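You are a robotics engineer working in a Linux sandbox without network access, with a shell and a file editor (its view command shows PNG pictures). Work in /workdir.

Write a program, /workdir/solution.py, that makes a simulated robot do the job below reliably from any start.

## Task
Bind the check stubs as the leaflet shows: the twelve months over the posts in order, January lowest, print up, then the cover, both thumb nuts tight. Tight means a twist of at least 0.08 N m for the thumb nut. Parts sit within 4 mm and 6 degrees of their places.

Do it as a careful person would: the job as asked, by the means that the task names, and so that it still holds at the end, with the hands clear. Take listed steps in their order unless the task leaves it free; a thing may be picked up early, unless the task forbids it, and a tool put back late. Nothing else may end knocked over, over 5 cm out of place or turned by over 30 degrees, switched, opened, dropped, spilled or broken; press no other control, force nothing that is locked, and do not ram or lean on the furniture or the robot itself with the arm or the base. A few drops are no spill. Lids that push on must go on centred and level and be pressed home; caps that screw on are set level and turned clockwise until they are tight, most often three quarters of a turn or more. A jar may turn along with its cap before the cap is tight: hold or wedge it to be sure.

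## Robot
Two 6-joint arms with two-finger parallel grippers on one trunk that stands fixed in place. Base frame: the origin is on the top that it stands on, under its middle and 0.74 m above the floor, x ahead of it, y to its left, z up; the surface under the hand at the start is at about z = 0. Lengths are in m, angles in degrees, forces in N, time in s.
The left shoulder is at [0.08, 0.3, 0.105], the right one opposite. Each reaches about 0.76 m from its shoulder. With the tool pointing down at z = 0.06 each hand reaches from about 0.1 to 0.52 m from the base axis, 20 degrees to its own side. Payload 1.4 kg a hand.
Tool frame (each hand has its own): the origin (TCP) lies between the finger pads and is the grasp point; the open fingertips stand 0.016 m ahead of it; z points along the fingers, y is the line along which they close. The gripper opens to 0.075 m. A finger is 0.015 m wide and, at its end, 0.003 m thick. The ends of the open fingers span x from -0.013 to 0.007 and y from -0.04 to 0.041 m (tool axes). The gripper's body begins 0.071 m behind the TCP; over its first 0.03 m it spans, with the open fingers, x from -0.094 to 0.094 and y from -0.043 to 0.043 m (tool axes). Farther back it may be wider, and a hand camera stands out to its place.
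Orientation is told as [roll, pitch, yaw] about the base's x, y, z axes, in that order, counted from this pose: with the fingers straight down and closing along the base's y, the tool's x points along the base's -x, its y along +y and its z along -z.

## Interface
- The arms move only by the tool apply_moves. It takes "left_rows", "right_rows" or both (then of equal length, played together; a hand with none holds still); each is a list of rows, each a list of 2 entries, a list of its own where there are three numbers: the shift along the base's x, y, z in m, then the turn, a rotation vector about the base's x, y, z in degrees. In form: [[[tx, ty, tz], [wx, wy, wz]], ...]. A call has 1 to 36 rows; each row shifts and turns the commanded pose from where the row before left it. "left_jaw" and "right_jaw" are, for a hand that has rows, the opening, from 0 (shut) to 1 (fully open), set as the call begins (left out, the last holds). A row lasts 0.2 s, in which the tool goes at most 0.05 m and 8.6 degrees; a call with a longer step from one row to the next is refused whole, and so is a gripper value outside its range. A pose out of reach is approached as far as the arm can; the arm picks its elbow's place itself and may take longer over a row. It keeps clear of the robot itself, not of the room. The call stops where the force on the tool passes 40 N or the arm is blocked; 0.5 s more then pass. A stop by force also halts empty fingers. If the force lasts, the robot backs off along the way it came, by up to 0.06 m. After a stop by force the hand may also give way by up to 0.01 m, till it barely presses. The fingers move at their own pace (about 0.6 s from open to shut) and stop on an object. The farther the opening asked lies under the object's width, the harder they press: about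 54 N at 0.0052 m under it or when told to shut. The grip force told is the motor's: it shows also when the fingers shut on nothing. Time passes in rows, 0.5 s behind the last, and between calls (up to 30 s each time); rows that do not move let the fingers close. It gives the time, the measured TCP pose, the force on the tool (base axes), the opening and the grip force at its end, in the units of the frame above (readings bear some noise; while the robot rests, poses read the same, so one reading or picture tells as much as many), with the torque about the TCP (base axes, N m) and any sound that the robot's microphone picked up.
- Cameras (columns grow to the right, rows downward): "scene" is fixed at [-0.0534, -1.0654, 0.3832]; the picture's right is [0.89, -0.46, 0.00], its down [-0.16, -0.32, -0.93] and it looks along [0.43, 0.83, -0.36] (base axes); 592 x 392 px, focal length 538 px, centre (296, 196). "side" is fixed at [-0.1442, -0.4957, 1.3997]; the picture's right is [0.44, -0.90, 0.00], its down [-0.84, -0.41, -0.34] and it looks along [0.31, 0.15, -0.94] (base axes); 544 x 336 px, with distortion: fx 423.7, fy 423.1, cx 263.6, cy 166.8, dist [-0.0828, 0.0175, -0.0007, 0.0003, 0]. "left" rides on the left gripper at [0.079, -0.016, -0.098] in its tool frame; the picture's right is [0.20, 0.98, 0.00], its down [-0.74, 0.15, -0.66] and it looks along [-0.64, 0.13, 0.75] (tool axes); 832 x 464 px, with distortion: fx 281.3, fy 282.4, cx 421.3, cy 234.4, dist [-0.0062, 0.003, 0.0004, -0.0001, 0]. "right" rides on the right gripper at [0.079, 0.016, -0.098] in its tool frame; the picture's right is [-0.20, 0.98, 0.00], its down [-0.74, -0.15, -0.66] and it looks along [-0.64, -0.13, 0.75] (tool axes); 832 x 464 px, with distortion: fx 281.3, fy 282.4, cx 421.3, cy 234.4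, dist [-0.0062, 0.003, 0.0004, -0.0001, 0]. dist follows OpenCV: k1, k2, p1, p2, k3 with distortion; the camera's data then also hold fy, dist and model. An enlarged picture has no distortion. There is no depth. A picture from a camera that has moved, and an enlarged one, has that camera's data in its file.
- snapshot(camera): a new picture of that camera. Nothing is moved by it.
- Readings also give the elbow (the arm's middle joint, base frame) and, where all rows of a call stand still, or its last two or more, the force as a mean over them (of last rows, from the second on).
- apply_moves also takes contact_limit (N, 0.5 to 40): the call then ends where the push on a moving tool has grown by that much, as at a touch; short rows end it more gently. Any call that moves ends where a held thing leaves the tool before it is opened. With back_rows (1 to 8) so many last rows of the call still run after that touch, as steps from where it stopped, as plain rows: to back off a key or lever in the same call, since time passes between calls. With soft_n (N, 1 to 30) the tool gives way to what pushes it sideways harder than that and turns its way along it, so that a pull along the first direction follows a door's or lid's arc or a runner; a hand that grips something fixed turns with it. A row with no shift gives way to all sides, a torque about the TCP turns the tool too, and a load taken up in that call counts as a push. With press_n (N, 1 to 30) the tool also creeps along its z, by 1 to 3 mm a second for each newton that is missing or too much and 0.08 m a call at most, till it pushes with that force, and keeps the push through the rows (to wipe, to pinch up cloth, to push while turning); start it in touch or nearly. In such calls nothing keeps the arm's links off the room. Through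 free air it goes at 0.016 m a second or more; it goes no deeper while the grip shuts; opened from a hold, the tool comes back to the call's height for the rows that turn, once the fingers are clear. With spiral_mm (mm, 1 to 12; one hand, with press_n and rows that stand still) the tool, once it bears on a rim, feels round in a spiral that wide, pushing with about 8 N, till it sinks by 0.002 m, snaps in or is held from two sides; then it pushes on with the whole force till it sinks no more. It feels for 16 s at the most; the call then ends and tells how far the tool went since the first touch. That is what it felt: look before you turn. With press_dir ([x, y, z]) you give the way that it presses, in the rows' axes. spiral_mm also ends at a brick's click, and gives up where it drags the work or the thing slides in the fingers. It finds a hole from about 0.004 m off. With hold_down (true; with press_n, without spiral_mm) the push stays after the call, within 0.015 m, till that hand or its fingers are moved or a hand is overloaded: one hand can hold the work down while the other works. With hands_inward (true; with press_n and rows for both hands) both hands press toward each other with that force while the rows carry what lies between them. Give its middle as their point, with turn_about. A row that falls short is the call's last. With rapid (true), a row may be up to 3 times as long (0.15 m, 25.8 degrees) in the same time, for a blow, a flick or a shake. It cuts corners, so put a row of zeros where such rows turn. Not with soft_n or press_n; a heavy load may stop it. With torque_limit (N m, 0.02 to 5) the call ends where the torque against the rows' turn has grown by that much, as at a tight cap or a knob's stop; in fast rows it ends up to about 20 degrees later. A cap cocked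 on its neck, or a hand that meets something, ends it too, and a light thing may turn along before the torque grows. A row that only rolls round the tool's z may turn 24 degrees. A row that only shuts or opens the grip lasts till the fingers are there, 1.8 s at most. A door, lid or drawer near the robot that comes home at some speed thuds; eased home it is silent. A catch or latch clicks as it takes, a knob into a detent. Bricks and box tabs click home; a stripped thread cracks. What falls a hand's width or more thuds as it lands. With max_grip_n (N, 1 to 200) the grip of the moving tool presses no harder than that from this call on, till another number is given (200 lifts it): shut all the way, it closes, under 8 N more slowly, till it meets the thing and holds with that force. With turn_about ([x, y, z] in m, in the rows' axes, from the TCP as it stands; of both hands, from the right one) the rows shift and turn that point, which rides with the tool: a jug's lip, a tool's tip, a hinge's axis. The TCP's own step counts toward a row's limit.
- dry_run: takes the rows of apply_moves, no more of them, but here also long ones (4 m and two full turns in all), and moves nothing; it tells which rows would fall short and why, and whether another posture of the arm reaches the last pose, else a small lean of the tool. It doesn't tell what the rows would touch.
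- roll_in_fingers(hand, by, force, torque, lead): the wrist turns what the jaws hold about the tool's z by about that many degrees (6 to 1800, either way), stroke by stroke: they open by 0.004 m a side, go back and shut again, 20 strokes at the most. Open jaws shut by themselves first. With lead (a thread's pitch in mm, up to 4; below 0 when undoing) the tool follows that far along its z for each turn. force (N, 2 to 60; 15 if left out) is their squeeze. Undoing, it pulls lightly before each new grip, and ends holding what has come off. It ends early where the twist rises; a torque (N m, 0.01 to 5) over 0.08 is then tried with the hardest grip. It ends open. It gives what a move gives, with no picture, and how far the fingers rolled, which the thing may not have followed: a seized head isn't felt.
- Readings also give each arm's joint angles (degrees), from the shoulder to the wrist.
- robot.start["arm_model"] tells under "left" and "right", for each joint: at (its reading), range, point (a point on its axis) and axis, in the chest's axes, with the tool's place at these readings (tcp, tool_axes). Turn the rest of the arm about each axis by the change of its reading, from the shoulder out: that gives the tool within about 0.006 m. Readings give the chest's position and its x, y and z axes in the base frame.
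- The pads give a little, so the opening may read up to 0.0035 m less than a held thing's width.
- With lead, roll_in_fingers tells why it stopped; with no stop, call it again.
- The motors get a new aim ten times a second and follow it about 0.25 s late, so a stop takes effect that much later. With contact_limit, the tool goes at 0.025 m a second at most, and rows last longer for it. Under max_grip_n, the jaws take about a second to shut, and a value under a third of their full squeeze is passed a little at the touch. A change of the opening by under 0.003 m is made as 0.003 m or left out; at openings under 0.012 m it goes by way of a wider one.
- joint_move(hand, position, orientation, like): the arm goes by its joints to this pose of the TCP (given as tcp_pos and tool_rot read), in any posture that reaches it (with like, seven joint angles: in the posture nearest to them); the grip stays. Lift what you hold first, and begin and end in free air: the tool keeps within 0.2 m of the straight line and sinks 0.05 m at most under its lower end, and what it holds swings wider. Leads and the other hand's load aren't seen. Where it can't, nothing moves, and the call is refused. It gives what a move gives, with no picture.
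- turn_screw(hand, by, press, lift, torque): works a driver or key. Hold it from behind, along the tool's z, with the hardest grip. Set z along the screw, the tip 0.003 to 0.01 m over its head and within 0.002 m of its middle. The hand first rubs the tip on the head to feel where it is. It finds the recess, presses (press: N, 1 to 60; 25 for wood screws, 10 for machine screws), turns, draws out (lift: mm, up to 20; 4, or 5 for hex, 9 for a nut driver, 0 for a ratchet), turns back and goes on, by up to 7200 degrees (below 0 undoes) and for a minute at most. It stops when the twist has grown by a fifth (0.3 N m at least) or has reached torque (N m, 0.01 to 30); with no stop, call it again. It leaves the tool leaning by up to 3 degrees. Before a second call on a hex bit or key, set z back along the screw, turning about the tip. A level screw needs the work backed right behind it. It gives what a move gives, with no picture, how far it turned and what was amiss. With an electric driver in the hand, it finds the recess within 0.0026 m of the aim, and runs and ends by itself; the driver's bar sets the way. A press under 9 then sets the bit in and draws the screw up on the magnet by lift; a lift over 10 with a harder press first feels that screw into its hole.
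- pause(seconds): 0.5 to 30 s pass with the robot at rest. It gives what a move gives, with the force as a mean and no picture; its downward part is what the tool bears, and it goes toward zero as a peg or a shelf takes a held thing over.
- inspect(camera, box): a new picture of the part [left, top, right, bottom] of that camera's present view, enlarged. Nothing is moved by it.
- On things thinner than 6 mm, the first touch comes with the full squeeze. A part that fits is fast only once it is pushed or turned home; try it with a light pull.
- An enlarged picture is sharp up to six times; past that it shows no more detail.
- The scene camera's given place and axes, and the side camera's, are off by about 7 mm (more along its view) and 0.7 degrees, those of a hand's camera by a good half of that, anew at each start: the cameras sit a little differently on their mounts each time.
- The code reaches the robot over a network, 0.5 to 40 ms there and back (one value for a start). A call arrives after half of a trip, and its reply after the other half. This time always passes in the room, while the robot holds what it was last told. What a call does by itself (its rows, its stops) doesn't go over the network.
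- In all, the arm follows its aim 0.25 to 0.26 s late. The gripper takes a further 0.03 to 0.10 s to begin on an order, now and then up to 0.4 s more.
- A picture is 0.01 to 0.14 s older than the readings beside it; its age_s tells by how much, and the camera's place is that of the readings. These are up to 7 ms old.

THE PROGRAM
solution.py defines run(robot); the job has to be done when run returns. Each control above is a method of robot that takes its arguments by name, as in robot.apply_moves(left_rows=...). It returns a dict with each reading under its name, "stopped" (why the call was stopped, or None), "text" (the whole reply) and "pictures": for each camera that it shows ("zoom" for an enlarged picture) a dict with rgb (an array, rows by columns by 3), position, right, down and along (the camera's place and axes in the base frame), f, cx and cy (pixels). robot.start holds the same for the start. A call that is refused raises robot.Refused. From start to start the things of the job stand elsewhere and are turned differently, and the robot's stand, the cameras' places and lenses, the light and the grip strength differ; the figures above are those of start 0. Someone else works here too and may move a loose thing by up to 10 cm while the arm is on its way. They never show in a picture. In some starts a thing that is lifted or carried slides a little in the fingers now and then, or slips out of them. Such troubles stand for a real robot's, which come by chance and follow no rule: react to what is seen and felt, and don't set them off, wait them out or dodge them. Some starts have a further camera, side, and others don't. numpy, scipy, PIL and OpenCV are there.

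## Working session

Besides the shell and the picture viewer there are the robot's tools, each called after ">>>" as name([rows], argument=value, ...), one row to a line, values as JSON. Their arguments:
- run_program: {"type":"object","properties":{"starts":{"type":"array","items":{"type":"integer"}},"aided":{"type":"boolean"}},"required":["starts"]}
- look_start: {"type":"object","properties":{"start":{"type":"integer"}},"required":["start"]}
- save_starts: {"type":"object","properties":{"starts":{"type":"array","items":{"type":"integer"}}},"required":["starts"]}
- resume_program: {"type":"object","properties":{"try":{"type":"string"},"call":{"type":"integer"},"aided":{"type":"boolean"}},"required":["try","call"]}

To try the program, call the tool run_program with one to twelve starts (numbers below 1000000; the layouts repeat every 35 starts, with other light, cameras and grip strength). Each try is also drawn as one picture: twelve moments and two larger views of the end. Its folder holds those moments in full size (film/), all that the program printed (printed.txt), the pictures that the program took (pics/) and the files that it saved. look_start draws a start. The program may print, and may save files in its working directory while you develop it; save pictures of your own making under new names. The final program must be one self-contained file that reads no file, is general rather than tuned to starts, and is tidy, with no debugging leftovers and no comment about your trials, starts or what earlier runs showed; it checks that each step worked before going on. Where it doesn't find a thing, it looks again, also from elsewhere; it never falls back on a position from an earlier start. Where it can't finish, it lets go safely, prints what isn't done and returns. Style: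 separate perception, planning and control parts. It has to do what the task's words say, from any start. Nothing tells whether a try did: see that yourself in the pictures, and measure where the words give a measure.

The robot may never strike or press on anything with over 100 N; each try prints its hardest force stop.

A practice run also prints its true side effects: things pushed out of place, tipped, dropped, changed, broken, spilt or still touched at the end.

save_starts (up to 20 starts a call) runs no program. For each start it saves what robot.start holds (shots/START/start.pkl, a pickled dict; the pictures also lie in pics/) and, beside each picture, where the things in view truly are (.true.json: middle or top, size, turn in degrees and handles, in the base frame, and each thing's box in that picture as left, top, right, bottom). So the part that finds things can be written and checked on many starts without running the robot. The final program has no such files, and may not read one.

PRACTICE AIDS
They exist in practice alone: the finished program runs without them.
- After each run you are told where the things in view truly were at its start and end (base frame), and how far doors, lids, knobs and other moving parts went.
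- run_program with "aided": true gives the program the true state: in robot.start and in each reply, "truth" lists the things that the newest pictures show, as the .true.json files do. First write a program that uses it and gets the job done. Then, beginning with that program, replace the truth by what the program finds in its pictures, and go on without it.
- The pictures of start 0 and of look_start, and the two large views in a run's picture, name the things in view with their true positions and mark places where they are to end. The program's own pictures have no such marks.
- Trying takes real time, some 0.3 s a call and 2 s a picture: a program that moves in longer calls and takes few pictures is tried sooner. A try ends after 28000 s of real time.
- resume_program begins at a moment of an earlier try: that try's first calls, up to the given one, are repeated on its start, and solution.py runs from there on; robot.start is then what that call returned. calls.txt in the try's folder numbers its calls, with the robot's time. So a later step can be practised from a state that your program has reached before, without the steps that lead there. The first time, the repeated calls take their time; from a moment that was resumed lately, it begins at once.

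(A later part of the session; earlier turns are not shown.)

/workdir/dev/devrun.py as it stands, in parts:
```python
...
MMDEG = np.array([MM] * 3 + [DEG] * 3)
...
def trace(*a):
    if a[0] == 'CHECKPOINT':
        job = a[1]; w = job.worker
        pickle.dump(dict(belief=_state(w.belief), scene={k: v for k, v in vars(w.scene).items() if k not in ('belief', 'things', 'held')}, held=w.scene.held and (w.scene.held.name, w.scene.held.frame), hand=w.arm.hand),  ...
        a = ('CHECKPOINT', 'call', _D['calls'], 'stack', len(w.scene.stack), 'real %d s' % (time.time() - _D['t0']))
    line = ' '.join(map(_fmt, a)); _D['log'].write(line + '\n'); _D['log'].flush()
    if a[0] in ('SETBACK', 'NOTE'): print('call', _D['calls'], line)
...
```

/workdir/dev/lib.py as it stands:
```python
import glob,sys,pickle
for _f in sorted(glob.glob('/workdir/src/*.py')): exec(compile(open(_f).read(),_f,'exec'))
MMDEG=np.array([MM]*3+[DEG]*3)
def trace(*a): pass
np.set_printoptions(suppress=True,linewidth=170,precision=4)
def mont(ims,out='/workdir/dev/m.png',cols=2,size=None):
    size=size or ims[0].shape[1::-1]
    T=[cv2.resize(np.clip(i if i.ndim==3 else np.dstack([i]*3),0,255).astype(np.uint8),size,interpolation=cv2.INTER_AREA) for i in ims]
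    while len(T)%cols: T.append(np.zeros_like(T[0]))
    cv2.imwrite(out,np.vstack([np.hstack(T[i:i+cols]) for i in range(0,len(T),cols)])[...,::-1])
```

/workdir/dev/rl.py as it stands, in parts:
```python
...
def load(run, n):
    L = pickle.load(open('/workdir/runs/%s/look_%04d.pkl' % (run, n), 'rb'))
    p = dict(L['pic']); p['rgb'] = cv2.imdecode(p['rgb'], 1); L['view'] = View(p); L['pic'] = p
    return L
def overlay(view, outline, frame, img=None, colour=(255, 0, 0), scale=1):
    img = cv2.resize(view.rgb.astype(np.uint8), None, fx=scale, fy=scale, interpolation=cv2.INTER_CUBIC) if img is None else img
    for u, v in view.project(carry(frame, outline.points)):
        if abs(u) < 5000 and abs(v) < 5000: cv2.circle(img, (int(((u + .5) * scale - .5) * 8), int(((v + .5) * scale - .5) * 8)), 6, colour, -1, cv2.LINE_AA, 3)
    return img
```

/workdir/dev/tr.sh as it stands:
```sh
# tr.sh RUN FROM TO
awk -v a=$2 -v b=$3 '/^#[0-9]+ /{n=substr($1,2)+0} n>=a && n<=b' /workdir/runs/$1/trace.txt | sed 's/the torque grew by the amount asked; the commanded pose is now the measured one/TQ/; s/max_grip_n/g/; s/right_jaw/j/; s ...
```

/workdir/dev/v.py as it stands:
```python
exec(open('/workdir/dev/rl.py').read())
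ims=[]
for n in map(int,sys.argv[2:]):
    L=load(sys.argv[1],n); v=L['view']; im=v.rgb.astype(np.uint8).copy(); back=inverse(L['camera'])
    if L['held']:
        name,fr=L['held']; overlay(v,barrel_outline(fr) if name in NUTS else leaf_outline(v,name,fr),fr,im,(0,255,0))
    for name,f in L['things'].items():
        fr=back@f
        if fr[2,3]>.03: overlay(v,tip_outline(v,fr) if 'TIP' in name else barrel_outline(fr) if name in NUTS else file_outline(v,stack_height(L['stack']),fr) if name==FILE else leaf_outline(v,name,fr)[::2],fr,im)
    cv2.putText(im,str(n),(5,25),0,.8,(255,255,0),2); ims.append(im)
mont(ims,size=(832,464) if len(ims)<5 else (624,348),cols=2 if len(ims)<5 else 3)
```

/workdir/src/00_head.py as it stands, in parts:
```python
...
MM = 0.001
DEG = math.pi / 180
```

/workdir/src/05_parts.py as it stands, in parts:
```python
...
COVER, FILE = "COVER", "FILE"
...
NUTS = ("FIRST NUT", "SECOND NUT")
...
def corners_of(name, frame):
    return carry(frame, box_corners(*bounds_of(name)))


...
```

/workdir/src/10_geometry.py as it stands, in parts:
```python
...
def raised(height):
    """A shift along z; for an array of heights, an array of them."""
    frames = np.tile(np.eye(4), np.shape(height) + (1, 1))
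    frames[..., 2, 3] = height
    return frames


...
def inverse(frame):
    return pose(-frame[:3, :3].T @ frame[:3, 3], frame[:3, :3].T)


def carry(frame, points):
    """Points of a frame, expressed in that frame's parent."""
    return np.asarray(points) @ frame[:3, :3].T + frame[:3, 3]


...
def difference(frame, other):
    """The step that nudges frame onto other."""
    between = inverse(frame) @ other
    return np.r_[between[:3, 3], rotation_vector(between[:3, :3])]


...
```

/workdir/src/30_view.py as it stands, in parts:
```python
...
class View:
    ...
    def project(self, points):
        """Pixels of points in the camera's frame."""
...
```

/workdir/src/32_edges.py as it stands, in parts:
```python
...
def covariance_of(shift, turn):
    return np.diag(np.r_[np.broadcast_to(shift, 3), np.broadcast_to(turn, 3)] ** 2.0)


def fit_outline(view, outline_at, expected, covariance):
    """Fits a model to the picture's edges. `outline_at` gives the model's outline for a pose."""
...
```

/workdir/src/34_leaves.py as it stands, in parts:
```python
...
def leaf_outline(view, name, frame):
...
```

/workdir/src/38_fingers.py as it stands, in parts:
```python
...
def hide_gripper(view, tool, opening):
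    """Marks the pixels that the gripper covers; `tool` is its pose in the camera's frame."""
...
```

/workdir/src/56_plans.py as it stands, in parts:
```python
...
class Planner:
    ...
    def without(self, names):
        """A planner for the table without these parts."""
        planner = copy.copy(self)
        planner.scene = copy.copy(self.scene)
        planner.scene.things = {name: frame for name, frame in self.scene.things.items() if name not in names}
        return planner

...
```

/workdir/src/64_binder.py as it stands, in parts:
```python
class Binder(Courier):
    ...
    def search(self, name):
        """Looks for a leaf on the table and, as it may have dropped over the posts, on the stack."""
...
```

```bash
cd /workdir/dev; cat rl.py; sed -i 's/size=(832,464) if len(ims)<5 else (624,348),cols=2 if len(ims)<5 else 3/size=(624,348) if len(ims)<5 else (500,279),cols=2 if len(ims)<5 else 3/' v.py; python3 v.py 022_start155 788 789 812 813 861 862; cat ../src/35_nuts.py
```

```text
exec(open('/workdir/dev/lib.py').read())
def load(run, n):
    L = pickle.load(open('/workdir/runs/%s/look_%04d.pkl' % (run, n), 'rb'))
    p = dict(L['pic']); p['rgb'] = cv2.imdecode(p['rgb'], 1); L['view'] = View(p); L['pic'] = p
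    return L
def overlay(view, outline, frame, img=None, colour=(255, 0, 0), scale=1):
    img = cv2.resize(view.rgb.astype(np.uint8), None, fx=scale, fy=scale, interpolation=cv2.INTER_CUBIC) if img is None else img
    for u, v in view.project(carry(frame, outline.points)):
        if abs(u) < 5000 and abs(v) < 5000: cv2.circle(img, (int(((u + .5) * scale - .5) * 8), int(((v + .5) * scale - .5) * 8)), 6, colour, -1, cv2.LINE_AA, 3)
    return img
NUT_MIDDLE = raised(-NUT_SIZE[2] / 2)
NUT_TURNED_OVER = pose(-Z * NUT_SIZE[2], rotation(X * math.pi))
TOOTH_PITCH = 2 * math.pi / NUT_TEETH


def nut_ends(frame):
    """The camera's place in a nut's frame, and the heights of the end nearer to it and of the farther one."""
    eye = inverse(frame)[:3, 3]
    return (eye, 0.0, -NUT_SIZE[2]) if eye[2] > -NUT_SIZE[2] / 2 else (eye, -NUT_SIZE[2], 0.0)


def barrel_outline(frame):
    """A nut as a plain cylinder: the near rim, the two sides, and what shows of the far rim."""
    eye, near, far = nut_ends(frame)
    radius = (NUT_SIZE[0] - TOOTH_DEPTH) / 2
    edges = [circle_edge(Z * near, radius, 0, 48)]
    if norm(eye[:2]) > 0.2 * norm(eye):
        other = circle_edge(Z * far, radius, 0, 48)
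        edges.append(other[other.outward @ eye > 0.3 * norm(eye[:2])])
        edges.append(cylinder_sides(frame, -Z * 2 * MM, Z * (2 * MM - NUT_SIZE[2]), NUT_SIZE[0] / 2, 1.5 * MM))
    return joined(edges)


def knurl_outline(frame):
    """The same edges with the teeth of the knurl."""
    eye, near, far = nut_ends(frame)
    radial = circle_edge(np.zeros(3), 1.0, 0, 2 * NUT_TEETH).points
    corners = radial * (NUT_SIZE[0] / 2 - TOOTH_DEPTH * (np.arange(len(radial)) % 2))[:, None]
    runs = np.roll(corners, -1, axis=0) - corners
    along = runs / norm(runs[0])
    rim = joined([Outline(corners + share * runs, np.cross(along, Z), along, np.zeros(len(runs))) for share in (0.33, 0.67)])
    edges = [rim.shifted(Z * near)]
    if norm(eye[:2]) > 0.2 * norm(eye):
        edges.append(rim[rim.points @ eye > 0.6 * NUT_SIZE[0] / 2 * norm(eye[:2])].shifted(Z * far))
        aside = np.cross(Z, eye) / norm(eye[:2])
        bearing = (corners @ aside) / (norm(eye[:2]) - corners @ eye / norm(eye[:2]))
        for side, tooth in ((-1, corners[bearing.argmin()]), (1, corners[bearing.argmax()])):
            edges.append(straight_edge(tooth - Z * 2 * MM, tooth + Z * (2 * MM - NUT_SIZE[2]), side * aside, 0, 1 * MM))
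    return joined(edges)


def at_scale(view, frame, pixel):
    """The view shrunk until a pixel at that pose is about so large."""
    return view.shrunk(max(1, round(pixel * view.focal[0] / frame[2, 3])))


def fit_barrel(view, frame, covariance):
    return fit_outline(at_scale(view, frame, 0.5 * MM), barrel_outline, frame, covariance)


def fit_knurl(view, frame):
    """Refines a nut's pose on its teeth, whichever way they are turned."""
    view, spread = at_scale(view, frame, 0.2 * MM), covariance_of(np.array([0.4, 0.4, 0.4]) * MM, 2 * DEG)
    fits = [fit_outline(view, knurl_outline, frame @ flat_pose(0, 0, 0, share * TOOTH_PITCH), spread)
            for share in (-0.375, -0.125, 0.125, 0.375)]
    return max(fits, key=lambda fit: fit.support)


def without_spin(fit, like):
    """The fit of a round part, turned about its axis as `like` is, and telling nothing of that turn."""
    spin = flat_pose(0, 0, 0, yaw_of(inverse(fit.frame) @ like))
    information = fit.information - np.outer(fit.information[5], fit.information[5]) / (fit.information[5, 5] + 1e-9)
    back = adjoint(inverse(spin))
    return Fit(fit.frame @ spin, back.T @ information @ back, fit.support, fit.count)


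def fit_nut(view, frame, covariance):
    """Fits a nut in an enlarged picture, about where it is expected."""
    spread = np.sqrt(np.diag(covariance))
    rough = fit_barrel(view, frame, covariance_of(spread[:3] + 0.2 * MM, spread[3:] * [1, 1, 0] + 0.5 * DEG))
    return without_spin(fit_knurl(view, rough.frame), frame)


def shows_bore(view, frame):
    """Whether the end of a nut that faces the camera has the hole in it."""
    end = frame @ raised(nut_ends(frame)[1])
    rings = np.array([circle_edge(np.zeros(3), share * BORE_RADIUS, 0, 32).points for share in (0.75, 1.25)])
    inside, outside = np.log(view.sample(view.project(carry(end, rings))).mean(2) + 8)
    return np.abs(inside - outside).mean() > 0.12


def find_nut(view, camera, middle):
    """Looks in an enlarged picture for a nut that lies anyhow about that point; gives its fit or None."""
    axes = [rotation(Z * about * DEG) @ rotation(Y * tip * DEG) @ Z
            for tip, abouts in ((0, [0]), (27, range(0, 360, 45)), (60, range(0, 360, 45)), (90, range(0, 180, 20)))
            for about in abouts]
    spread = covariance_of(3 * MM, np.array([8, 8, 0.1]) * DEG)
    rough = [fit_barrel(view, inverse(camera) @ pose(middle, facing(axis)) @ inverse(NUT_MIDDLE), spread) for axis in axes]
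    rough.sort(key=lambda fit: -fit.count * (fit.support - 0.5))
    fit = max((fit_knurl(view, fit.frame) for fit in rough[:3]), key=lambda fit: fit.count * (fit.support - 0.5))
    eye = carry(inverse(fit.frame @ NUT_MIDDLE), np.zeros(3))
    trace("find nut", fit.support, fit.count, eye[2] / norm(eye), shows_bore(view, fit.frame))
    if fit.support < 0.8 or fit.count < 75 or abs(eye[2]) < 0.3 * norm(eye):
        return None
    if shows_bore(view, fit.frame) == (eye[2] > 0):
        fit = fit_knurl(view, fit.frame @ NUT_TURNED_OVER)
    return without_spin(fit, fit.frame)


def nut_middle(frame):
    return (frame @ NUT_MIDDLE)[:3, 3]


def nut_height(frame):
    """How tall a nut is in that pose."""
    return NUT_SIZE[2] * abs(frame[2, 2]) + NUT_SIZE[0] * norm(frame[:2, 2])


def fallen_flat(frame):
    """The pose that a nut on its rim falls into: on an end, or on its side."""
    axis = frame[:3, 2]
    on_end = abs(axis[2]) * NUT_SIZE[0] > norm(axis[:2]) * NUT_SIZE[2]
    flat = axis * ([0, 0, 1] if on_end else [1, 1, 0])
    rest = pose(nut_middle(frame), frame[:3, :3] @ facing(frame[:3, :3].T @ flat)) @ inverse(NUT_MIDDLE)
    return raised((nut_height(rest) - nut_height(frame)) / 2) @ rest
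```

View /workdir/dev/m.png

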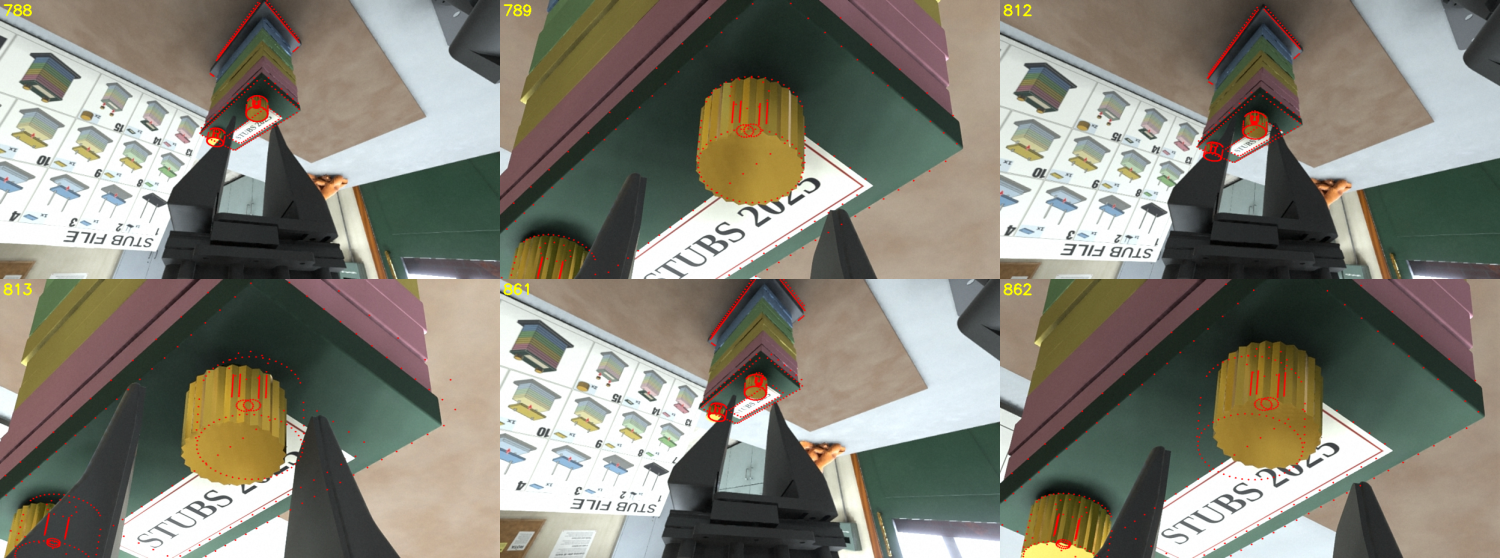

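```bash
cd /workdir/dev; cat > t46.py <<'E'
exec(open('/workdir/dev/rl.py').read())
run=sys.argv[1]; ims=[]
for a in map(int,sys.argv[2:]):
    A,B=load(run,a),load(run,a+1); v=A['view']; hide_gripper(v,inverse(A['mount']),A['opening'])
    for n in NUTS:
        if n in A['things']: v=v.without([carry(inverse(A['camera']),corners_of(n,A['things'][n]))])
    f0,f1=[inverse(L['camera'])@L['things'][COVER] for L in (A,B)]
    fit=fit_outline(v,functools.partial(leaf_outline,v,COVER),f0,covariance_of(2*MM,1*DEG))
    print(a,'update',(difference(f0,f1)/MMDEG).round(2),'fit',(difference(f0,fit.frame)/MMDEG).round(2),round(fit.support,2),fit.count,'cover in file',(difference(A['things'][FILE]@raised(.128),A['things'][COVER])/MMDEG).round(2))
    im=overlay(v,leaf_outline(v,COVER,f0),f0,scale=4); overlay(v,leaf_outline(v,COVER,f1),f1,im,(0,255,255),4)
    c=(v.project(f0[:3,3])*4).astype(int); ims.append(im[max(c[1]-330,0):c[1]+270,c[0]-375:c[0]+375])
mont(ims,size=(750,600))
E
python3 t46.py 022_start155 812 856
```

```text
812 update [ 4.79 -1.27 -0.41 -0.26 -0.37 -0.02] fit [ 4.87 -0.92  0.09 -0.02  0.13 -0.33] 0.82 160 cover in file [ 0.47 -0.08 -0.76  0.27  0.12  0.03]
856 update [ 5.08 -1.71 -0.76 -0.27 -0.48  0.2 ] fit [ 5.34 -1.17 -0.04  0.23 -0.03 -0.1 ] 0.73 140 cover in file [ 0.4   0.12 -0.8   0.32  0.18  0.05]
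```

View /workdir/dev/m.png

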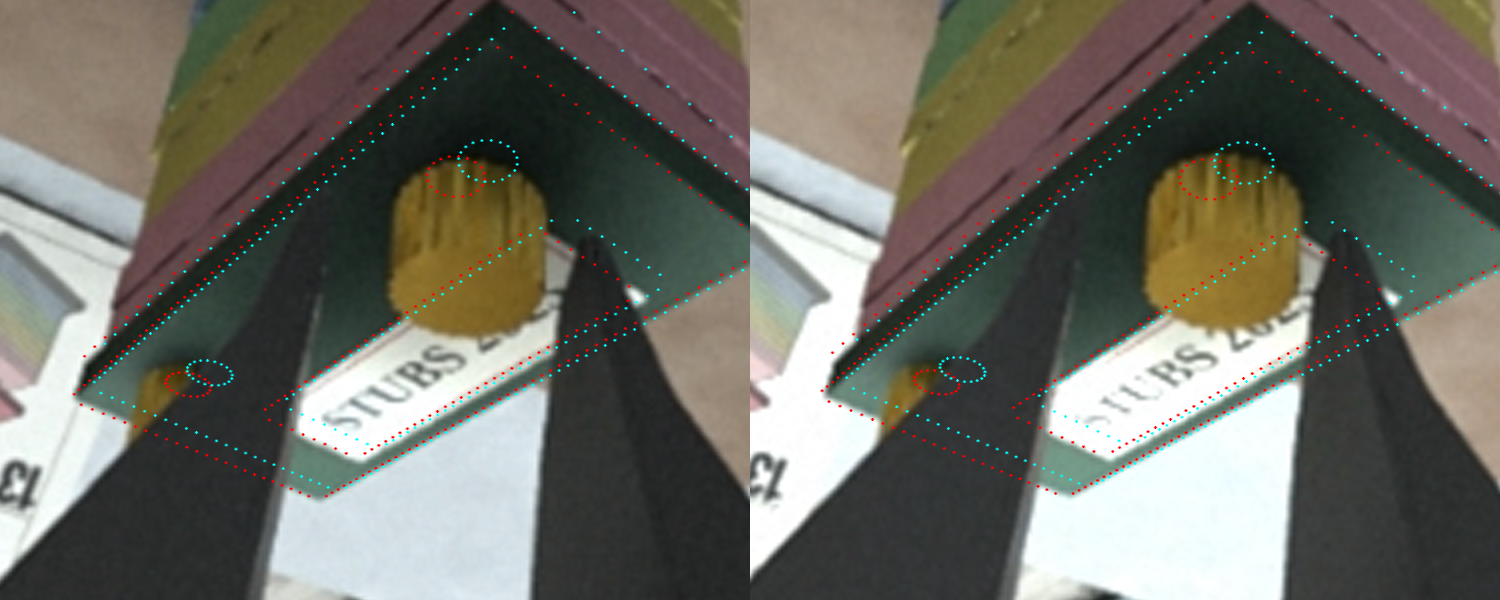

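```bash
cd /workdir; bash dev/tr.sh 022_start169 570 583 210 | grep -v "^saw"; cd dev; python3 v.py 022_start169 572 576 578 580 2>&1 | tail -1; ls ../runs/022_start169/look_05[67]*.pkl ../runs/022_start169/look_058*.pkl | sed 's/.*look_//;s/.pkl//' | tr '\n' ' '
```

```text
#570 r apply 1 d [-2.4 -2.2 -1.4] t 774 [337. -8.7 184.7] F [1.7, 4.0, -4.0] T [-0.01, -0.04, -0.01] w 18.0 16.3 
#571 r apply 1 d [-2.3 -2. -1.6] t 775 [336.5 -9. 184.4] F [1.1, 3.5, -2.6] T [0.02, -0.06, -0.05] w 18.0 16.5 
#572 r apply 1 d [-1.3 -2.1 -1.3] t 776 [336.3 -8.9 184.1] F [1.6, 4.4, -1.8] T [0.05, -0.01, -0.03] w 18.0 16.6 
#573 r apply 10 {'press_n': 5, 'press_dir': [0.0, 0.0, -1.0]} d [0. 0. 0.] t 779 [336.3 -1.5 178.1] F [3.2, 5.7, 4.4] T [0.12, 0.06, -0.02] w 18.0 16 
#574 snapshot right
#575 inspect right [320, 151, 507, 256]
held 0.978 90 [ 0.57 -0.1 -0.19 2.96 4.08 0.11]
follow FILE True 0.667 34 [-4.36 2.56 0.75 -0.03 0.45 0.34] 19.2
pressed {} [-6.47 -0.2 5.75] 1.08
#576 r apply 3 d [ 0. -0.2 17.2] t 780 [336.5 -4.4 180.6] F [-1.0, 2.6, -4.9] T [0.16, -0.1, -0.01] w 18.0 16.2 
#577 r apply 15 d [-8.7 -0.4 18.1] t 784 [327.3 -14.5 192.7] F [4.4, 7.6, -1.4] T [-0.04, -0.07, 0.01] w 17.7 15.9 
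#578 snapshot right
#579 inspect right [320, 151, 507, 255]
held 0.968 91 [ 1.24 -0.03 -1.71 2.03 -4.8 -0.09]
follow FILE False 0.583 21 [2.58 2.1 1.69 0.32 0.08 0.17] 7.33
#580 snapshot right
#581 inspect right [322, 150, 506, 253]
held 0.968 90 [-0.01 -0.01 0.01 -0.03 -0.01 0. ]
follow FILE False 0.383 23 [ 3.38 -8.33 -1.99 -0.36 -0.2 3.87] 8.11
SETBACK the file is not where it was
CHECKPOINT call 581 stack 13 real 1213 s
#582 r apply 13 d [ 66.7 -16. 32.2] t 787 [340. -13.1 219.1] F [1.3, 0.0, -0.9] T [0.01, 0.02, -0.02] w 0.0 0 STOP stopped in row 6 (right hand): the held thing left the tool; the commanded pose is now the meas
SETBACK FIRST NUT is not in the fingers
CHECKPOINT call 582 stack 13 real 1226 s
#583 r apply 9 d [ 54. -17.4 5.8] t 791 [394.2 -31.3 223.5] F [0.3, 1.3, -0.1] T [-0.03, 0.02, -0.05] w 0.0 0.1 
FileNotFoundError: [Errno 2] No such file or directory: '/workdir/runs/022_start169/look_0572.pkl'
0560 0562 0563 0564 0566 0567 0574 0575 0578 0579 0580 0581 0584 0586 0588 
```

```bash
cd /workdir; bash dev/tr.sh 022_start169 559 569 190 | grep -v "inspect\|snapshot"; cd dev; python3 v.py 022_start169 560 564 567 574 575 579 2>&1 | tail -1; python3 - <<'E'
exec(open('/workdir/dev/rl.py').read())
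for n in (560,566,574,578,584):
    L=load('022_start169',n); print(n,[(t['name'][:9],np.round(t['centre'],4).tolist(),t.get('yaw'),t.get('tilt')) for t in L['truth'] if t['name'] in('stub file','thumb nut')], L['things'][FILE][:3,3] if FILE in L['things'] else '')
E
```

```text
held 1 85 [ 0.04 0.02 0. -0.02 -0.02 0. ]
follow FILE False 0.6 18 [ 0.07 0.12 0.01 -0.02 -0.06 0. ] 0.379
saw COV
follow FIRST TIP False 0 0 [0. 0. 0. 0. 0. 0.] 0
#561 r apply 15 d [ 9.5 -4.4 13.3] t 770 [326.3 -18.2 187. ] F [0.9, 3.0, -4.2] T [-0.05, -0.06, -0.06] w 18.0 16.5 
held 0.956 87 [ 0.61 0.04 -2.34 -1.9 -6.32 0.11]
follow FILE True 0.736 39 [ 2.41 -0.63 0.95 -0.26 0.03 -1.97] 24.3
saw FIL
follow FIRST TIP False 0.375 12 [-3.03 0.54 -0.18 -0.01 0.02 -0.02] 1.81
#565 r apply 4 d [ 9.3 5.6 -2.1] t 771 [335.8 -9.6 184.5] F [-3.5, 0.6, -7.9] T [0.09, -0.06, 0.0] w 18.0 16.7 
held 0.957 88 [ 0.08 0.06 -0.29 -1.3 -2.49 0.03]
follow FILE False 0.579 33 [-0.5 2.66 1.53 0.35 0.17 0.33] 9.04
saw
#568 r apply 3 d [-1.1 -1.3 -1.4] t 773 [337.4 -8.5 184.6] F [-1.7, 1.1, -6.6] T [0.09, -0.11, 0.02] w 18.0 16.5 
#569 r apply 1 d [-2.7 -2.2 -1.5] t 773 [337.1 -8.5 184.5] F [-1.9, 1.0, -6.5] T [0.06, -0.14, -0.01] w 18.0 16.6 
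560 [('stub file', [0.318, -0.046, 0.082], -89.0, 1), ('thumb nut', [0.331, -0.012, 0.16], 91.0, 1), ('thumb nut', [0.197, -0.022, 0.01], 74.0, 23)] [ 0.3176 -0.0479  0.0185]
566 [('stub file', [0.318, -0.041, 0.085], -89.0, 4), ('thumb nut', [0.332, -0.011, 0.165], 176.0, 4), ('thumb nut', [0.197, -0.022, 0.01], 74.0, 23)] [ 0.318  -0.0485  0.0185]
574 [('stub file', [0.32, -0.036, 0.081], -91.0, 0), ('thumb nut', [0.334, -0.001, 0.159], 177.0, 0), ('thumb nut', [0.197, -0.022, 0.01], 74.0, 23)] [ 0.318  -0.0485  0.0185]
578 [('stub file', [0.319, -0.044, 0.087], -91.0, 6), ('thumb nut', [0.333, -0.018, 0.168], 90.0, 6), ('thumb nut', [0.196, -0.022, 0.01], 74.0, 23)] [ 0.3192 -0.0464  0.0186]
584 [('stub file', [0.319, -0.036, 0.081], -90.0, 0), ('thumb nut', [0.333, -0.001, 0.158], 80.0, 0), ('thumb nut', [0.196, -0.022, 0.01], 74.0, 23)] 
```

View /workdir/dev/m.png

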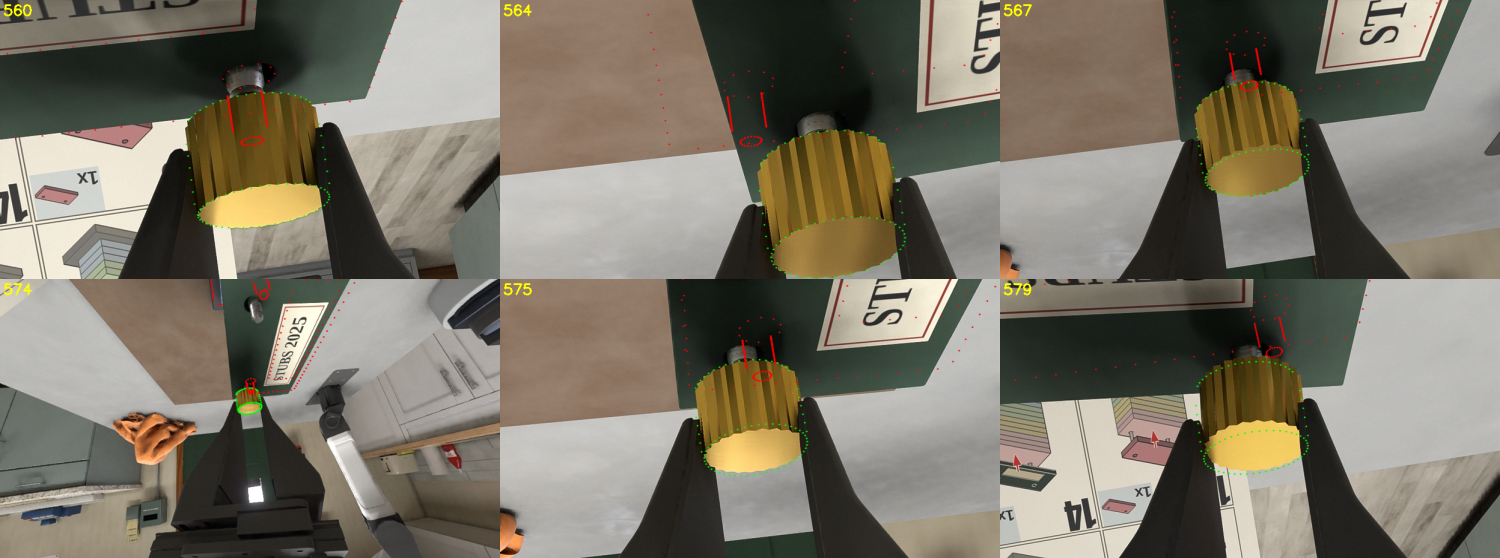

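```bash
cd /workdir; bash dev/tr.sh 022_start169 545 558 175 | grep -v "inspect\|snapshot\|^saw\|follow FILE"; grep -h "^pressed" runs/022_start*/trace.txt | cut -c1-70; python3 - <<'E'
exec(open('/workdir/dev/rl.py').read())
import os
for n in range(545,559):
  if os.path.exists('/workdir/runs/022_start169/look_%04d.pkl'%n):
    L=load('022_start169',n); print(n,[(np.round(t['centre'],4).tolist(),t.get('yaw'),t.get('tilt')) for t in L['truth'] if t['name'] in('stub file','thumb nut') and t['centre'][2]>.05])
E
```

```text
#545 r apply 1 d [0.3 1.1 0.3] t 739 [334.3 -5. 181.5] F [-1.0, -0.8, -1.6] T [-0.01, -0.01, -0.03] w 18.0 15.6 
#546 r apply 1 d [ 1. -0.4 -1.5] t 740 [334.8 -4.1 181.1] F [5.0, 2.1, 1.6] T [0.01, 0.01, 0.05] w 18.0 15.8 
#547 r apply 1 d [ 0.5 -1.3 -1.2] t 741 [335.4 -5.3 180. ] F [-2.5, -1.7, -2.3] T [0.04, 0.01, -0.01] w 18.0 15.7 
#548 r apply 10 {'press_n': 5, 'press_dir': [0.0, 0.0, -1.0]} d [0. 0. 0.] t 744 [335.4 -4.7 178.1] F [0.3, -0.2, 5.6] T [-0.1, 0.07, 0.0] w 18.0 16.7 
held 0.976 82 [-0.17 0.02 0.1 0.14 0.16 0. ]
pressed {} [-1.09 0.22 10.59] 1.06
#551 r apply 10 {'press_n': 5, 'press_dir': [0.0, 0.0, -1.0], 'spiral_mm': 3} d [0. 0. 0.] t 761 [335.6 -6.6 177.1] F [-0.8, 0.1, 4.7] T [0.04, 0.06, 0.02] w 18.0 15.6 
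held 1 84 [-0.19 0. 0.23 0.48 2.79 0.01]
pressed {'spiral_mm': 3} [-1.07 0.99 10.87] 4.36
#554 r apply 3 d [ 0.1 -0.1 17.2] t 762 [335.4 -8.5 174.5] F [-3.1, -0.3, -2.2] T [0.16, -0.05, 0.03] w 18.0 16.2 
#555 r apply 15 d [-8. 6.1 18.6] t 766 [325.2 -6.3 180.8] F [1.5, 4.0, -1.3] T [-0.14, -0.03, 0.08] w 18.0 16.4 
held 0.977 84 [ 1.08 0.13 -0.86 -2.2 -2.78 0.05]
pressed {} [0.67 0.22 7.57] 0.226
pressed {} [-0.04  0.12  7.05] 0.216
pressed {} [-0.04  0.04  7.2 ] 0.274
pressed {} [-0.02  0.04  7.38] 0.392
pressed {} [-0.01 -0.25  6.94] 0.305
pressed {} [-0.1   0.01  6.71] 0.304
pressed {} [0.33 0.07 7.34] 0.208
pressed {} [-0.32 -0.33  6.56] 0.281
pressed {} [1.74 0.73 6.87] 0.474
pressed {} [0.2  0.04 7.1 ] 0.437
pressed {} [-0.19  0.04  6.74] 0.384
pressed {} [-0.21  0.2   6.69] 0.209
pressed {} [ 1.4  -0.99 10.5 ] 0.821
pressed {'spiral_mm': 3} [ 2.08 -0.16 10.63] 3.54
pressed {} [-2.04  1.5  12.34] 1.3
pressed {'spiral_mm': 4} [-1.16  2.26 12.29] 6.32
pressed {} [ 0.62 -1.04  9.97] 1.35
pressed {'spiral_mm': 5} [-1.03 -0.86  6.98] 2.25
pressed {} [-0.71  0.34  6.12] 0.361
pressed {} [0.83 0.23 7.57] 0.14
pressed {} [-1.56  1.54 11.15] 1.43
pressed {'spiral_mm': 3} [-1.71  2.25 11.49] 3.95
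pressed {} [ 0.68 -0.01  7.29] 0.281
pressed {} [-0.06 -0.59  7.19] 0.571
pressed {} [ 0.11 -0.05  7.07] 0.256
pressed {} [ 0.6   1.26 10.3 ] 1.29
pressed {'spiral_mm': 3} [-3.53 -1.44 10.42] 28.5
pressed {} [ 1.22  2.11 10.71] 1.24
pressed {} [-0.05  0.06  6.81] 0.397
pressed {} [-1.87  0.39 10.71] 1.3
pressed {'spiral_mm': 3} [-0.39  0.72  7.19] 0.508
pressed {} [-1.09  0.22 10.59] 1.06
pressed {'spiral_mm': 3} [-1.07  0.99 10.87] 4.36
pressed {} [-6.47 -0.2   5.75] 1.08
549 [([0.32, -0.045, 0.081], -90.0, 0), ([0.334, -0.008, 0.162], -179.0, 1)]
550 [([0.32, -0.045, 0.081], -90.0, 0), ([0.334, -0.008, 0.162], -179.0, 1)]
552 [([0.32, -0.045, 0.081], -90.0, 0), ([0.335, -0.008, 0.162], -179.0, 5)]
553 [([0.32, -0.045, 0.081], -90.0, 0), ([0.335, -0.008, 0.162], -179.0, 5)]
556 [([0.318, -0.046, 0.082], -89.0, 1), ([0.331, -0.012, 0.16], 91.0, 1)]
557 [([0.318, -0.046, 0.082], -89.0, 1), ([0.331, -0.012, 0.16], 91.0, 1)]
558 [([0.318, -0.046, 0.082], -89.0, 1), ([0.331, -0.012, 0.16], 91.0, 1)]
```

```bash
cd /workdir; python3 - <<'E'
import re,glob,numpy as np
for f in sorted(glob.glob('runs/022_start*/trace.txt')):
    L=open(f).read().split('\n'); mv=[(i,l) for i,l in enumerate(L) if ' apply ' in l]
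    pos=lambda l:np.array(re.search(r't \d+ \[([^\]]*)\]',l)[1].split(),float); d=lambda l:np.array(re.search(r' d \[([^\]]*)\]',l)[1].split(),float)
    for k,(i,l) in enumerate(mv):
        if "'press_n': 5" in l and 'spiral' not in l:
            p=next(x for x in L[i:] if x.startswith('pressed')); n=0
            while re.search(r'apply [12]  d',mv[k-1-n][1]): n+=1
            lift=next((j for j in range(k+1,k+5) if d(mv[j][1])[2]>15),None)
            print(f[14:17],'settles',n,'drift',np.round(pos(l)-pos(mv[k-1][1]),1),p[11:32],'lift got',np.round(pos(mv[lift][1])[2]-pos(mv[lift-1][1])[2],1), 'drop at release', np.round(pos(mv[lift-1][1])[2]-pos(mv[lift-2][1])[2],1))
E
grep -B12 "SETBACK the fingers did not get down" runs/022_start150/trace.txt | grep "MOVE\|out of reach" | cut -c1-330 | head -4; grep MOVE runs/022_start150/trace.txt | tail -10 | cut -c1-80
```

```text
141 settles 5 drift [-0.4 -0.1 -5. ] [0.67 0.22 7.57] 0.22 lift got 9.8 drop at release -7.3
141 settles 3 drift [-0.4  0.1 -5.2] [-0.04  0.12  7.05] 0 lift got 13.9 drop at release -6.1
148 settles 2 drift [-0.2  0.2 -5.3] [-0.04  0.04  7.2 ] 0 lift got 11.5 drop at release -8.2
148 settles 2 drift [-0.9  1.  -6.1] [-0.02  0.04  7.38] 0 lift got 10.4 drop at release -2.9
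151 settles 5 drift [ 0.2  0.2 -6.4] [-0.01 -0.25  6.94] 0 lift got 13.1 drop at release -3.0
151 settles 4 drift [-0.2 -0.3 -6.2] [-0.1   0.01  6.71] 0 lift got 10.9 drop at release -0.1
154 settles 6 drift [ 0.5  0.3 -6.3] [0.33 0.07 7.34] 0.20 lift got 2.0 drop at release 0.5
154 settles 6 drift [ 0.  -0.8 -5.8] [-0.32 -0.33  6.56] 0 lift got 13.5 drop at release -4.8
155 settles 4 drift [-0.3  0.3 -5.1] [1.74 0.73 6.87] 0.47 lift got 6.6 drop at release 0.2
155 settles 6 drift [-0.9 -0.1 -4.8] [0.2  0.04 7.1 ] 0.43 lift got 9.5 drop at release 0.2
157 settles 2 drift [-0.2  0.3 -5.3] [-0.19  0.04  6.74] 0 lift got 11.3 drop at release 0.3
157 settles 4 drift [-0.3  0.8 -5.9] [-0.21  0.2   6.69] 0 lift got 10.1 drop at release 0.4
159 settles 5 drift [ 1.2  0.3 -3. ] [ 1.4  -0.99 10.5 ] 0 lift got 1.0 drop at release -2.7
159 settles 5 drift [ 0.4 -0.2 -1.5] [-2.04  1.5  12.34] 1 lift got 0.8 drop at release -2.7
159 settles 3 drift [ 0.2  0.2 -3.4] [ 0.62 -1.04  9.97] 1 lift got 1.9 drop at release -5.1
159 settles 6 drift [ 0.5 -0.6 -5.9] [-0.71  0.34  6.12] 0 lift got 13.9 drop at release -5.9
160 settles 2 drift [-0.2 -0.2 -4.6] [0.83 0.23 7.57] 0.14 lift got 5.2 drop at release 0.5
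160 settles 5 drift [ 0.7  0.7 -1.4] [-1.56  1.54 11.15] 1 lift got 2.6 drop at release -0.5
160 settles 1 drift [-0.4 -0.2 -5. ] [ 0.68 -0.01  7.29] 0 lift got 7.2 drop at release 0.1
165 settles 5 drift [ 0.2 -0.3 -4.1] [-0.06 -0.59  7.19] 0 lift got 7.8 drop at release -9.3
165 settles 1 drift [-0.5  0.1 -5.4] [ 0.11 -0.05  7.07] 0 lift got 12.7 drop at release -6.5
167 settles 5 drift [ 0.2 -0.1 -2.8] [ 0.6   1.26 10.3 ] 1 lift got 0.7 drop at release -5.2
167 settles 5 drift [ 0.2 -0.3 -3. ] [ 1.22  2.11 10.71] 1 lift got 10.5 drop at release -3.6
167 settles 4 drift [-0.1 -0.4 -5.7] [-0.05  0.06  6.81] 0 lift got -3.7 drop at release 0.6
167 settles 5 drift [ 0.  -0.1 -4.8] [-1.87  0.39 10.71] 1 lift got 4.4 drop at release -7.1
169 settles 5 drift [ 0.   0.6 -1.9] [-1.09  0.22 10.59] 1 lift got -2.6 drop at release -1.0
169 settles 4 drift [ 0.   7.4 -6. ] [-6.47 -0.2   5.75] 1 lift got 2.5 drop at release -6.0
#152 l apply 4 {'contact_limit': 14.0} d [ -0.9  -0.2 -28.4] t 237 [ 16.8 110.8  59. ] F [0.0, -1.8, 0.7] T [0.05, -0.04, 0.0] w 65.2 0  ["left hand out of reach, approached as far as the arm can: row 2 (row 2: the arm would meet the robot's body; short by 0.005 m and 0.0 degrees)"]
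#154 l apply 3  d [  0.5  -0.8 -20. ] t 238 [ 17.  110.9  57.6] F [0.2, -0.1, 0.3] T [0.03, -0.02, 0.0] w 65.2 0.1  ["left hand out of reach, approached as far as the arm can: row 1 (row 1: the arm would meet the robot's body; short by 0.004 m and 0.0 degrees)"]
#155 l apply 3  d [  0.6  -1.  -18.6] t 238 [ 17.1 110.9  57.6] F [-1.3, -0.7, 0.4] T [0.01, 0.01, 0.01] w 65.2 0.1  ["left hand out of reach, approached as far as the arm can: row 1 (row 1: the arm would meet the robot's body; short by 0.004 m and 0.0 degrees)"]
#156 l apply 4 {'contact_limit': 14.0} d [  0.4  -1.2 -31.7] t 239 [ 17.1 111.   57.6] F [0.2, -0.3, 0.2] T [-0.01, 0.01, -0.01] w 65.2 0.1  ["left hand out of reach, approached as far as the arm can: row 1 (row 1: the arm would meet the robot's body; short by 0.005 m and 0.0 degrees)"]
MOVE MAY 6.75 left [ 0.34  0.   -0.94] [-4.1   0.    9.98] 0.065 False
MOVE MAY 7.98 left [ 0.34  0.   -0.94] [-4.1   0.    9.98] 0.065 False
MOVE MAY 9.41 right [ 0.09 -0.   -1.  ] [-1.05  0.    8.55] 0.065 [ 0.23 -0.21  
MOVE MAY 9.65 left [ 0.34  0.   -0.94] [-4.1   0.    9.98] 0.065 False
MOVE MAY 10.9 right [ 0.09 -0.   -1.  ] [-1.05  0.    8.55] 0.065 [ 0.23 -0.21  
MOVE MAY 11.1 left [ 0.34  0.   -0.94] [-4.1   0.    9.98] 0.065 False
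MOVE MAY 11.3 left [ 0.09  0.   -1.  ] [-29.05   0.     9.52] 0.065 [0.34 0.05 0
MOVE MAY 12.4 right [ 0.09 -0.   -1.  ] [-1.05  0.    8.55] 0.065 [ 0.23 -0.21  
MOVE MAY 13.1 left [ 0.34  0.   -0.94] [-4.1   0.    9.98] 0.065 False
MOVE MAY 13.9 right [ 0.09 -0.   -1.  ] [-1.05  0.    8.55] 0.065 [ 0.23 -0.21  
```

```bash
cd /workdir; grep -n "STOP" runs/022_start167/trace.txt | grep -v "torque grew" | cut -c1-260; bash dev/tr.sh 022_start167 416 423 150 | grep -v "snapshot\|follow"; echo 154; bash dev/tr.sh 022_start154 224 233 150 | grep -v "snapshot\|follow"; echo 160; bash dev/tr.sh 022_start160 447 454 150 | grep -v "snapshot\|follow FILE"; grep "MOVE JULY" runs/022_start154/trace.txt | cut -c1-70; grep "MOVE FIRST" runs/022_start160/trace.txt | cut -c1-80
```

```text
867:#527 l apply 10 {'press_n': 5, 'press_dir': [0.0, 0.0, -1.0], 'spiral_mm': 4} d [0. 0. 0.] t 659 [340.7 -11.2 176.1] F [-1.2, 2.1, -0.9] T [0.03, -0.04, 0.01] w 18.2 15.6 STOP stopped in row 10 (left hand): it sank and bears again, or is held from two side
882:#534 l apply 16  d [-15.    6.8 -32.1] t 668 [315.5 233.3  53.6] F [-3.0, -1.4, 1.6] T [0.04, 0.78, 0.11] w 18.2 15.8 STOP stopped in row 14 (left hand): the force on the tool passed its limit at 56 N (the readings are from after the stop); the commanded p
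883:#535 l apply 9 {'contact_limit': 14.0} d [  3.9   7.4 -19.4] t 669 [310.7 234.4  49.8] F [1.3, -2.3, 0.7] T [0.0, 0.06, 0.06] w 18.2 15.6 STOP stopped in row 3 (left hand): the force on the tool passed its limit at 45 N (the readings are from after the sto
#416 l apply 2 d [-0.4 0.2 1. ] t 509 [444.6 -50.9 42.7] F [1.6, -1.5, 0.6] T [0.02, 0.03, 0.0] w 68.0 0 
#417 l apply 1 d [ 0.4 -1.5 1.5] t 509 [445.4 -51.8 45.9] F [-1.0, 0.4, -0.9] T [0.0, 0.01, 0.02] w 68.0 0 
#418 l apply 3 {'contact_limit': 14.0} d [ -0.6 -0.9 -12.7] t 511 [446.1 -53.2 34.9] F [3.0, -2.0, 1.1] T [0.04, 0.01, 0.01] w 68.0 0 
#419 l apply 1 d [-1.2 0.7 -1.7] t 511 [445. -52.3 31.9] F [-1.6, 0.6, -0.1] T [-0.05, 0.0, 0.02] w 68.0 0.1 
#420 l apply 1 d [-0.1 -0.2 1.4] t 512 [444.7 -52.2 33.1] F [4.3, -4.4, 0.3] T [0.0, -0.01, -0.02] w 68.0 0 
#421 l apply 1 d [-1.1 -1.7 0.2] t 513 [443.6 -53.2 31.2] F [-2.6, 2.1, -1.0] T [0.0, -0.04, -0.02] w 68.0 0.1 
#422 l apply 1 d [-0.1 -0.8 2.1] t 514 [444.2 -54.8 38.2] F [-0.5, 0.7, -0.2] T [-0.01, 0.0, 0.02] w 68.0 0.1 
#423 l apply 5 d [ 0.1 0.5 41.8] t 515 [446.4 -56.3 79.9] F [3.6, -3.1, 1.0] T [0.04, 0.01, 0.03] w 68.0 0 
SETBACK the fingers did not get down beside COVER
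CHECKPOINT call 423 stack 12 real 716 s
MOVE COVER 0.151 right [-0.42 0. -0.91] [ 5.07 -0. 11.86] 0.067 False
154
#224 l apply 18 d [-17.8 452.7 127.5] t 322 [305.9 413.5 301.6] F [1.2, 0.8, 0.1] T [0.01, -0.02, -0.06] w 65.3 0.1 
#225 r apply 1 {'g': 200, 'j': 0.8666666666666667} d [0. 0. 0.] t 323 [ 309. -414.1 300. ] F [-0.3, -0.2, 0.0] T [0.02, 0.0, 0.03] w 65.3 0.1 
#226 r apply 18 d [-107.8 99.9 -228.1] t 327 [ 198.5 -314.7 73.5] F [0.1, -0.1, 0.9] T [0.01, 0.04, -0.06] w 65.3 0.1 
saw AUG FIL JUL SEP
#228 r apply 4 {'contact_limit': 14.0} d [ 3.1 1.2 -32.1] t 328 [ 198.2 -314.7 69.9] F [0.4, -0.5, 0.3] T [0.02, 0.02, 0.01] w 65.3 0.1 ["right hand o
saw AUG FIL JUL SEP
#230 r apply 4 d [ 3.4 1. -29.5] t 329 [ 198.2 -314.7 69.9] F [0.5, 0.3, 0.1] T [-0.05, 0.03, -0.01] w 65.3 0.1 ["right hand out of reach, approached 
#231 r apply 4 d [ 3.4 1. -29.5] t 330 [ 198.2 -314.7 69.9] F [0.4, 0.1, -0.3] T [0.0, 0.01, 0.0] w 65.3 0 ["right hand out of reach, approached as fa
#232 r apply 5 {'contact_limit': 14.0} d [ 3.3 1.1 -42.5] t 331 [ 198.2 -314.7 69.9] F [0.2, 0.9, 1.1] T [-0.01, 0.07, 0.0] w 65.3 0.1 ["right hand ou
#233 r apply 1 d [ 0. -0. 3.6] t 331 [ 198.4 -313.8 71.4] F [-1.4, -0.2, -1.0] T [-0.03, 0.03, -0.01] w 65.3 0.1 
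SETBACK the fingers did not get down beside JULY
CHECKPOINT call 233 stack 6 real 477 s
MOVE JULY 2.21 right [-0.34 0. -0.94] [-23.9 -0. 9.98] 0.065 False
160
#447 inspect right [339, 131, 502, 222]
follow FIRST NUT True 0.894 127 [-0.22 -0.04 0.45 0.02 -0.1 -0. ] 0.487
#448 r apply 1 d [ 0.2 0.5 -1.2] t 569 [ 1.2 -180.2 41.1] F [0.3, -0.4, 0.6] T [-0.05, 0.02, 0.02] w 32.6 0 
#449 r apply 3 {'contact_limit': 14.0} d [ 0.2 0.4 -16. ] t 571 [ -0.8 -175.9 32. ] F [-0.7, 0.4, 3.0] T [-0.14, -0.05, -0.04] w 32.3 0.1 
#450 r apply 2 d [ 2.4 -3.9 -6.9] t 571 [ -0.8 -175.9 32. ] F [-0.7, 0.5, 3.1] T [-0.14, -0.09, 0.0] w 32.3 0.1 ["right hand out of reach, approached 
#451 r apply 2 d [ 2.4 -3.9 -6.9] t 572 [ -0.8 -175.9 31.9] F [-0.6, 0.7, 2.5] T [-0.12, -0.07, 0.0] w 32.3 0 ["right hand out of reach, approached as
#452 r apply 2 d [ 2.4 -3.9 -6.8] t 573 [ -0.8 -175.9 31.9] F [-0.3, 0.7, 3.0] T [-0.12, -0.11, 0.0] w 32.3 0 ["right hand out of reach, approached as
#453 r apply 2 d [ 2.4 -3.9 -6.8] t 574 [ -0.8 -175.9 31.9] F [-1.0, 0.9, 2.6] T [-0.14, -0.09, -0.01] w 32.3 0 ["right hand out of reach, approached 
#454 r apply 4 d [ 1. -0.4 37.9] t 575 [ 1.2 -182. 65.5] F [1.1, 0.7, 0.2] T [0.04, 0.06, 0.04] w 32.6 0.1 
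SETBACK the fingers did not get down beside FIRST NUT
CHECKPOINT call 454 stack 13 real 784 s
MOVE FIRST NUT 0.986 right [ 0.17 0.3 -0.94] [-2.05 -3.55 7.98] 0.0322 False
MOVE JULY 1.26 right [-0.26  0.   -0.97] [-10.89  -0.     9.97] 0.065 
MOVE JULY 2.21 right [-0.34  0.   -0.94] [-23.9   -0.     9.98] 0.065 
MOVE JULY 2.84 right [-0.5   0.   -0.87] [34.    0.    8.46] 0.065 Fal
MOVE FIRST NUT 0.569 right [-0.25 -0.07 -0.97] [3.   0.8  7.97] 0.0322 False
MOVE FIRST NUT 0.986 right [ 0.17  0.3  -0.94] [-2.05 -3.55  7.98] 0.0322 False
MOVE FIRST NUT 1.21 right [-0.34 -0.   -0.94] [4.1  0.   7.98] 0.0322 False
MOVE FIRST NUT 1.76 right [ 0.35  0.35 -0.87] [-4.24 -4.24  7.61] 0.0322 False
```

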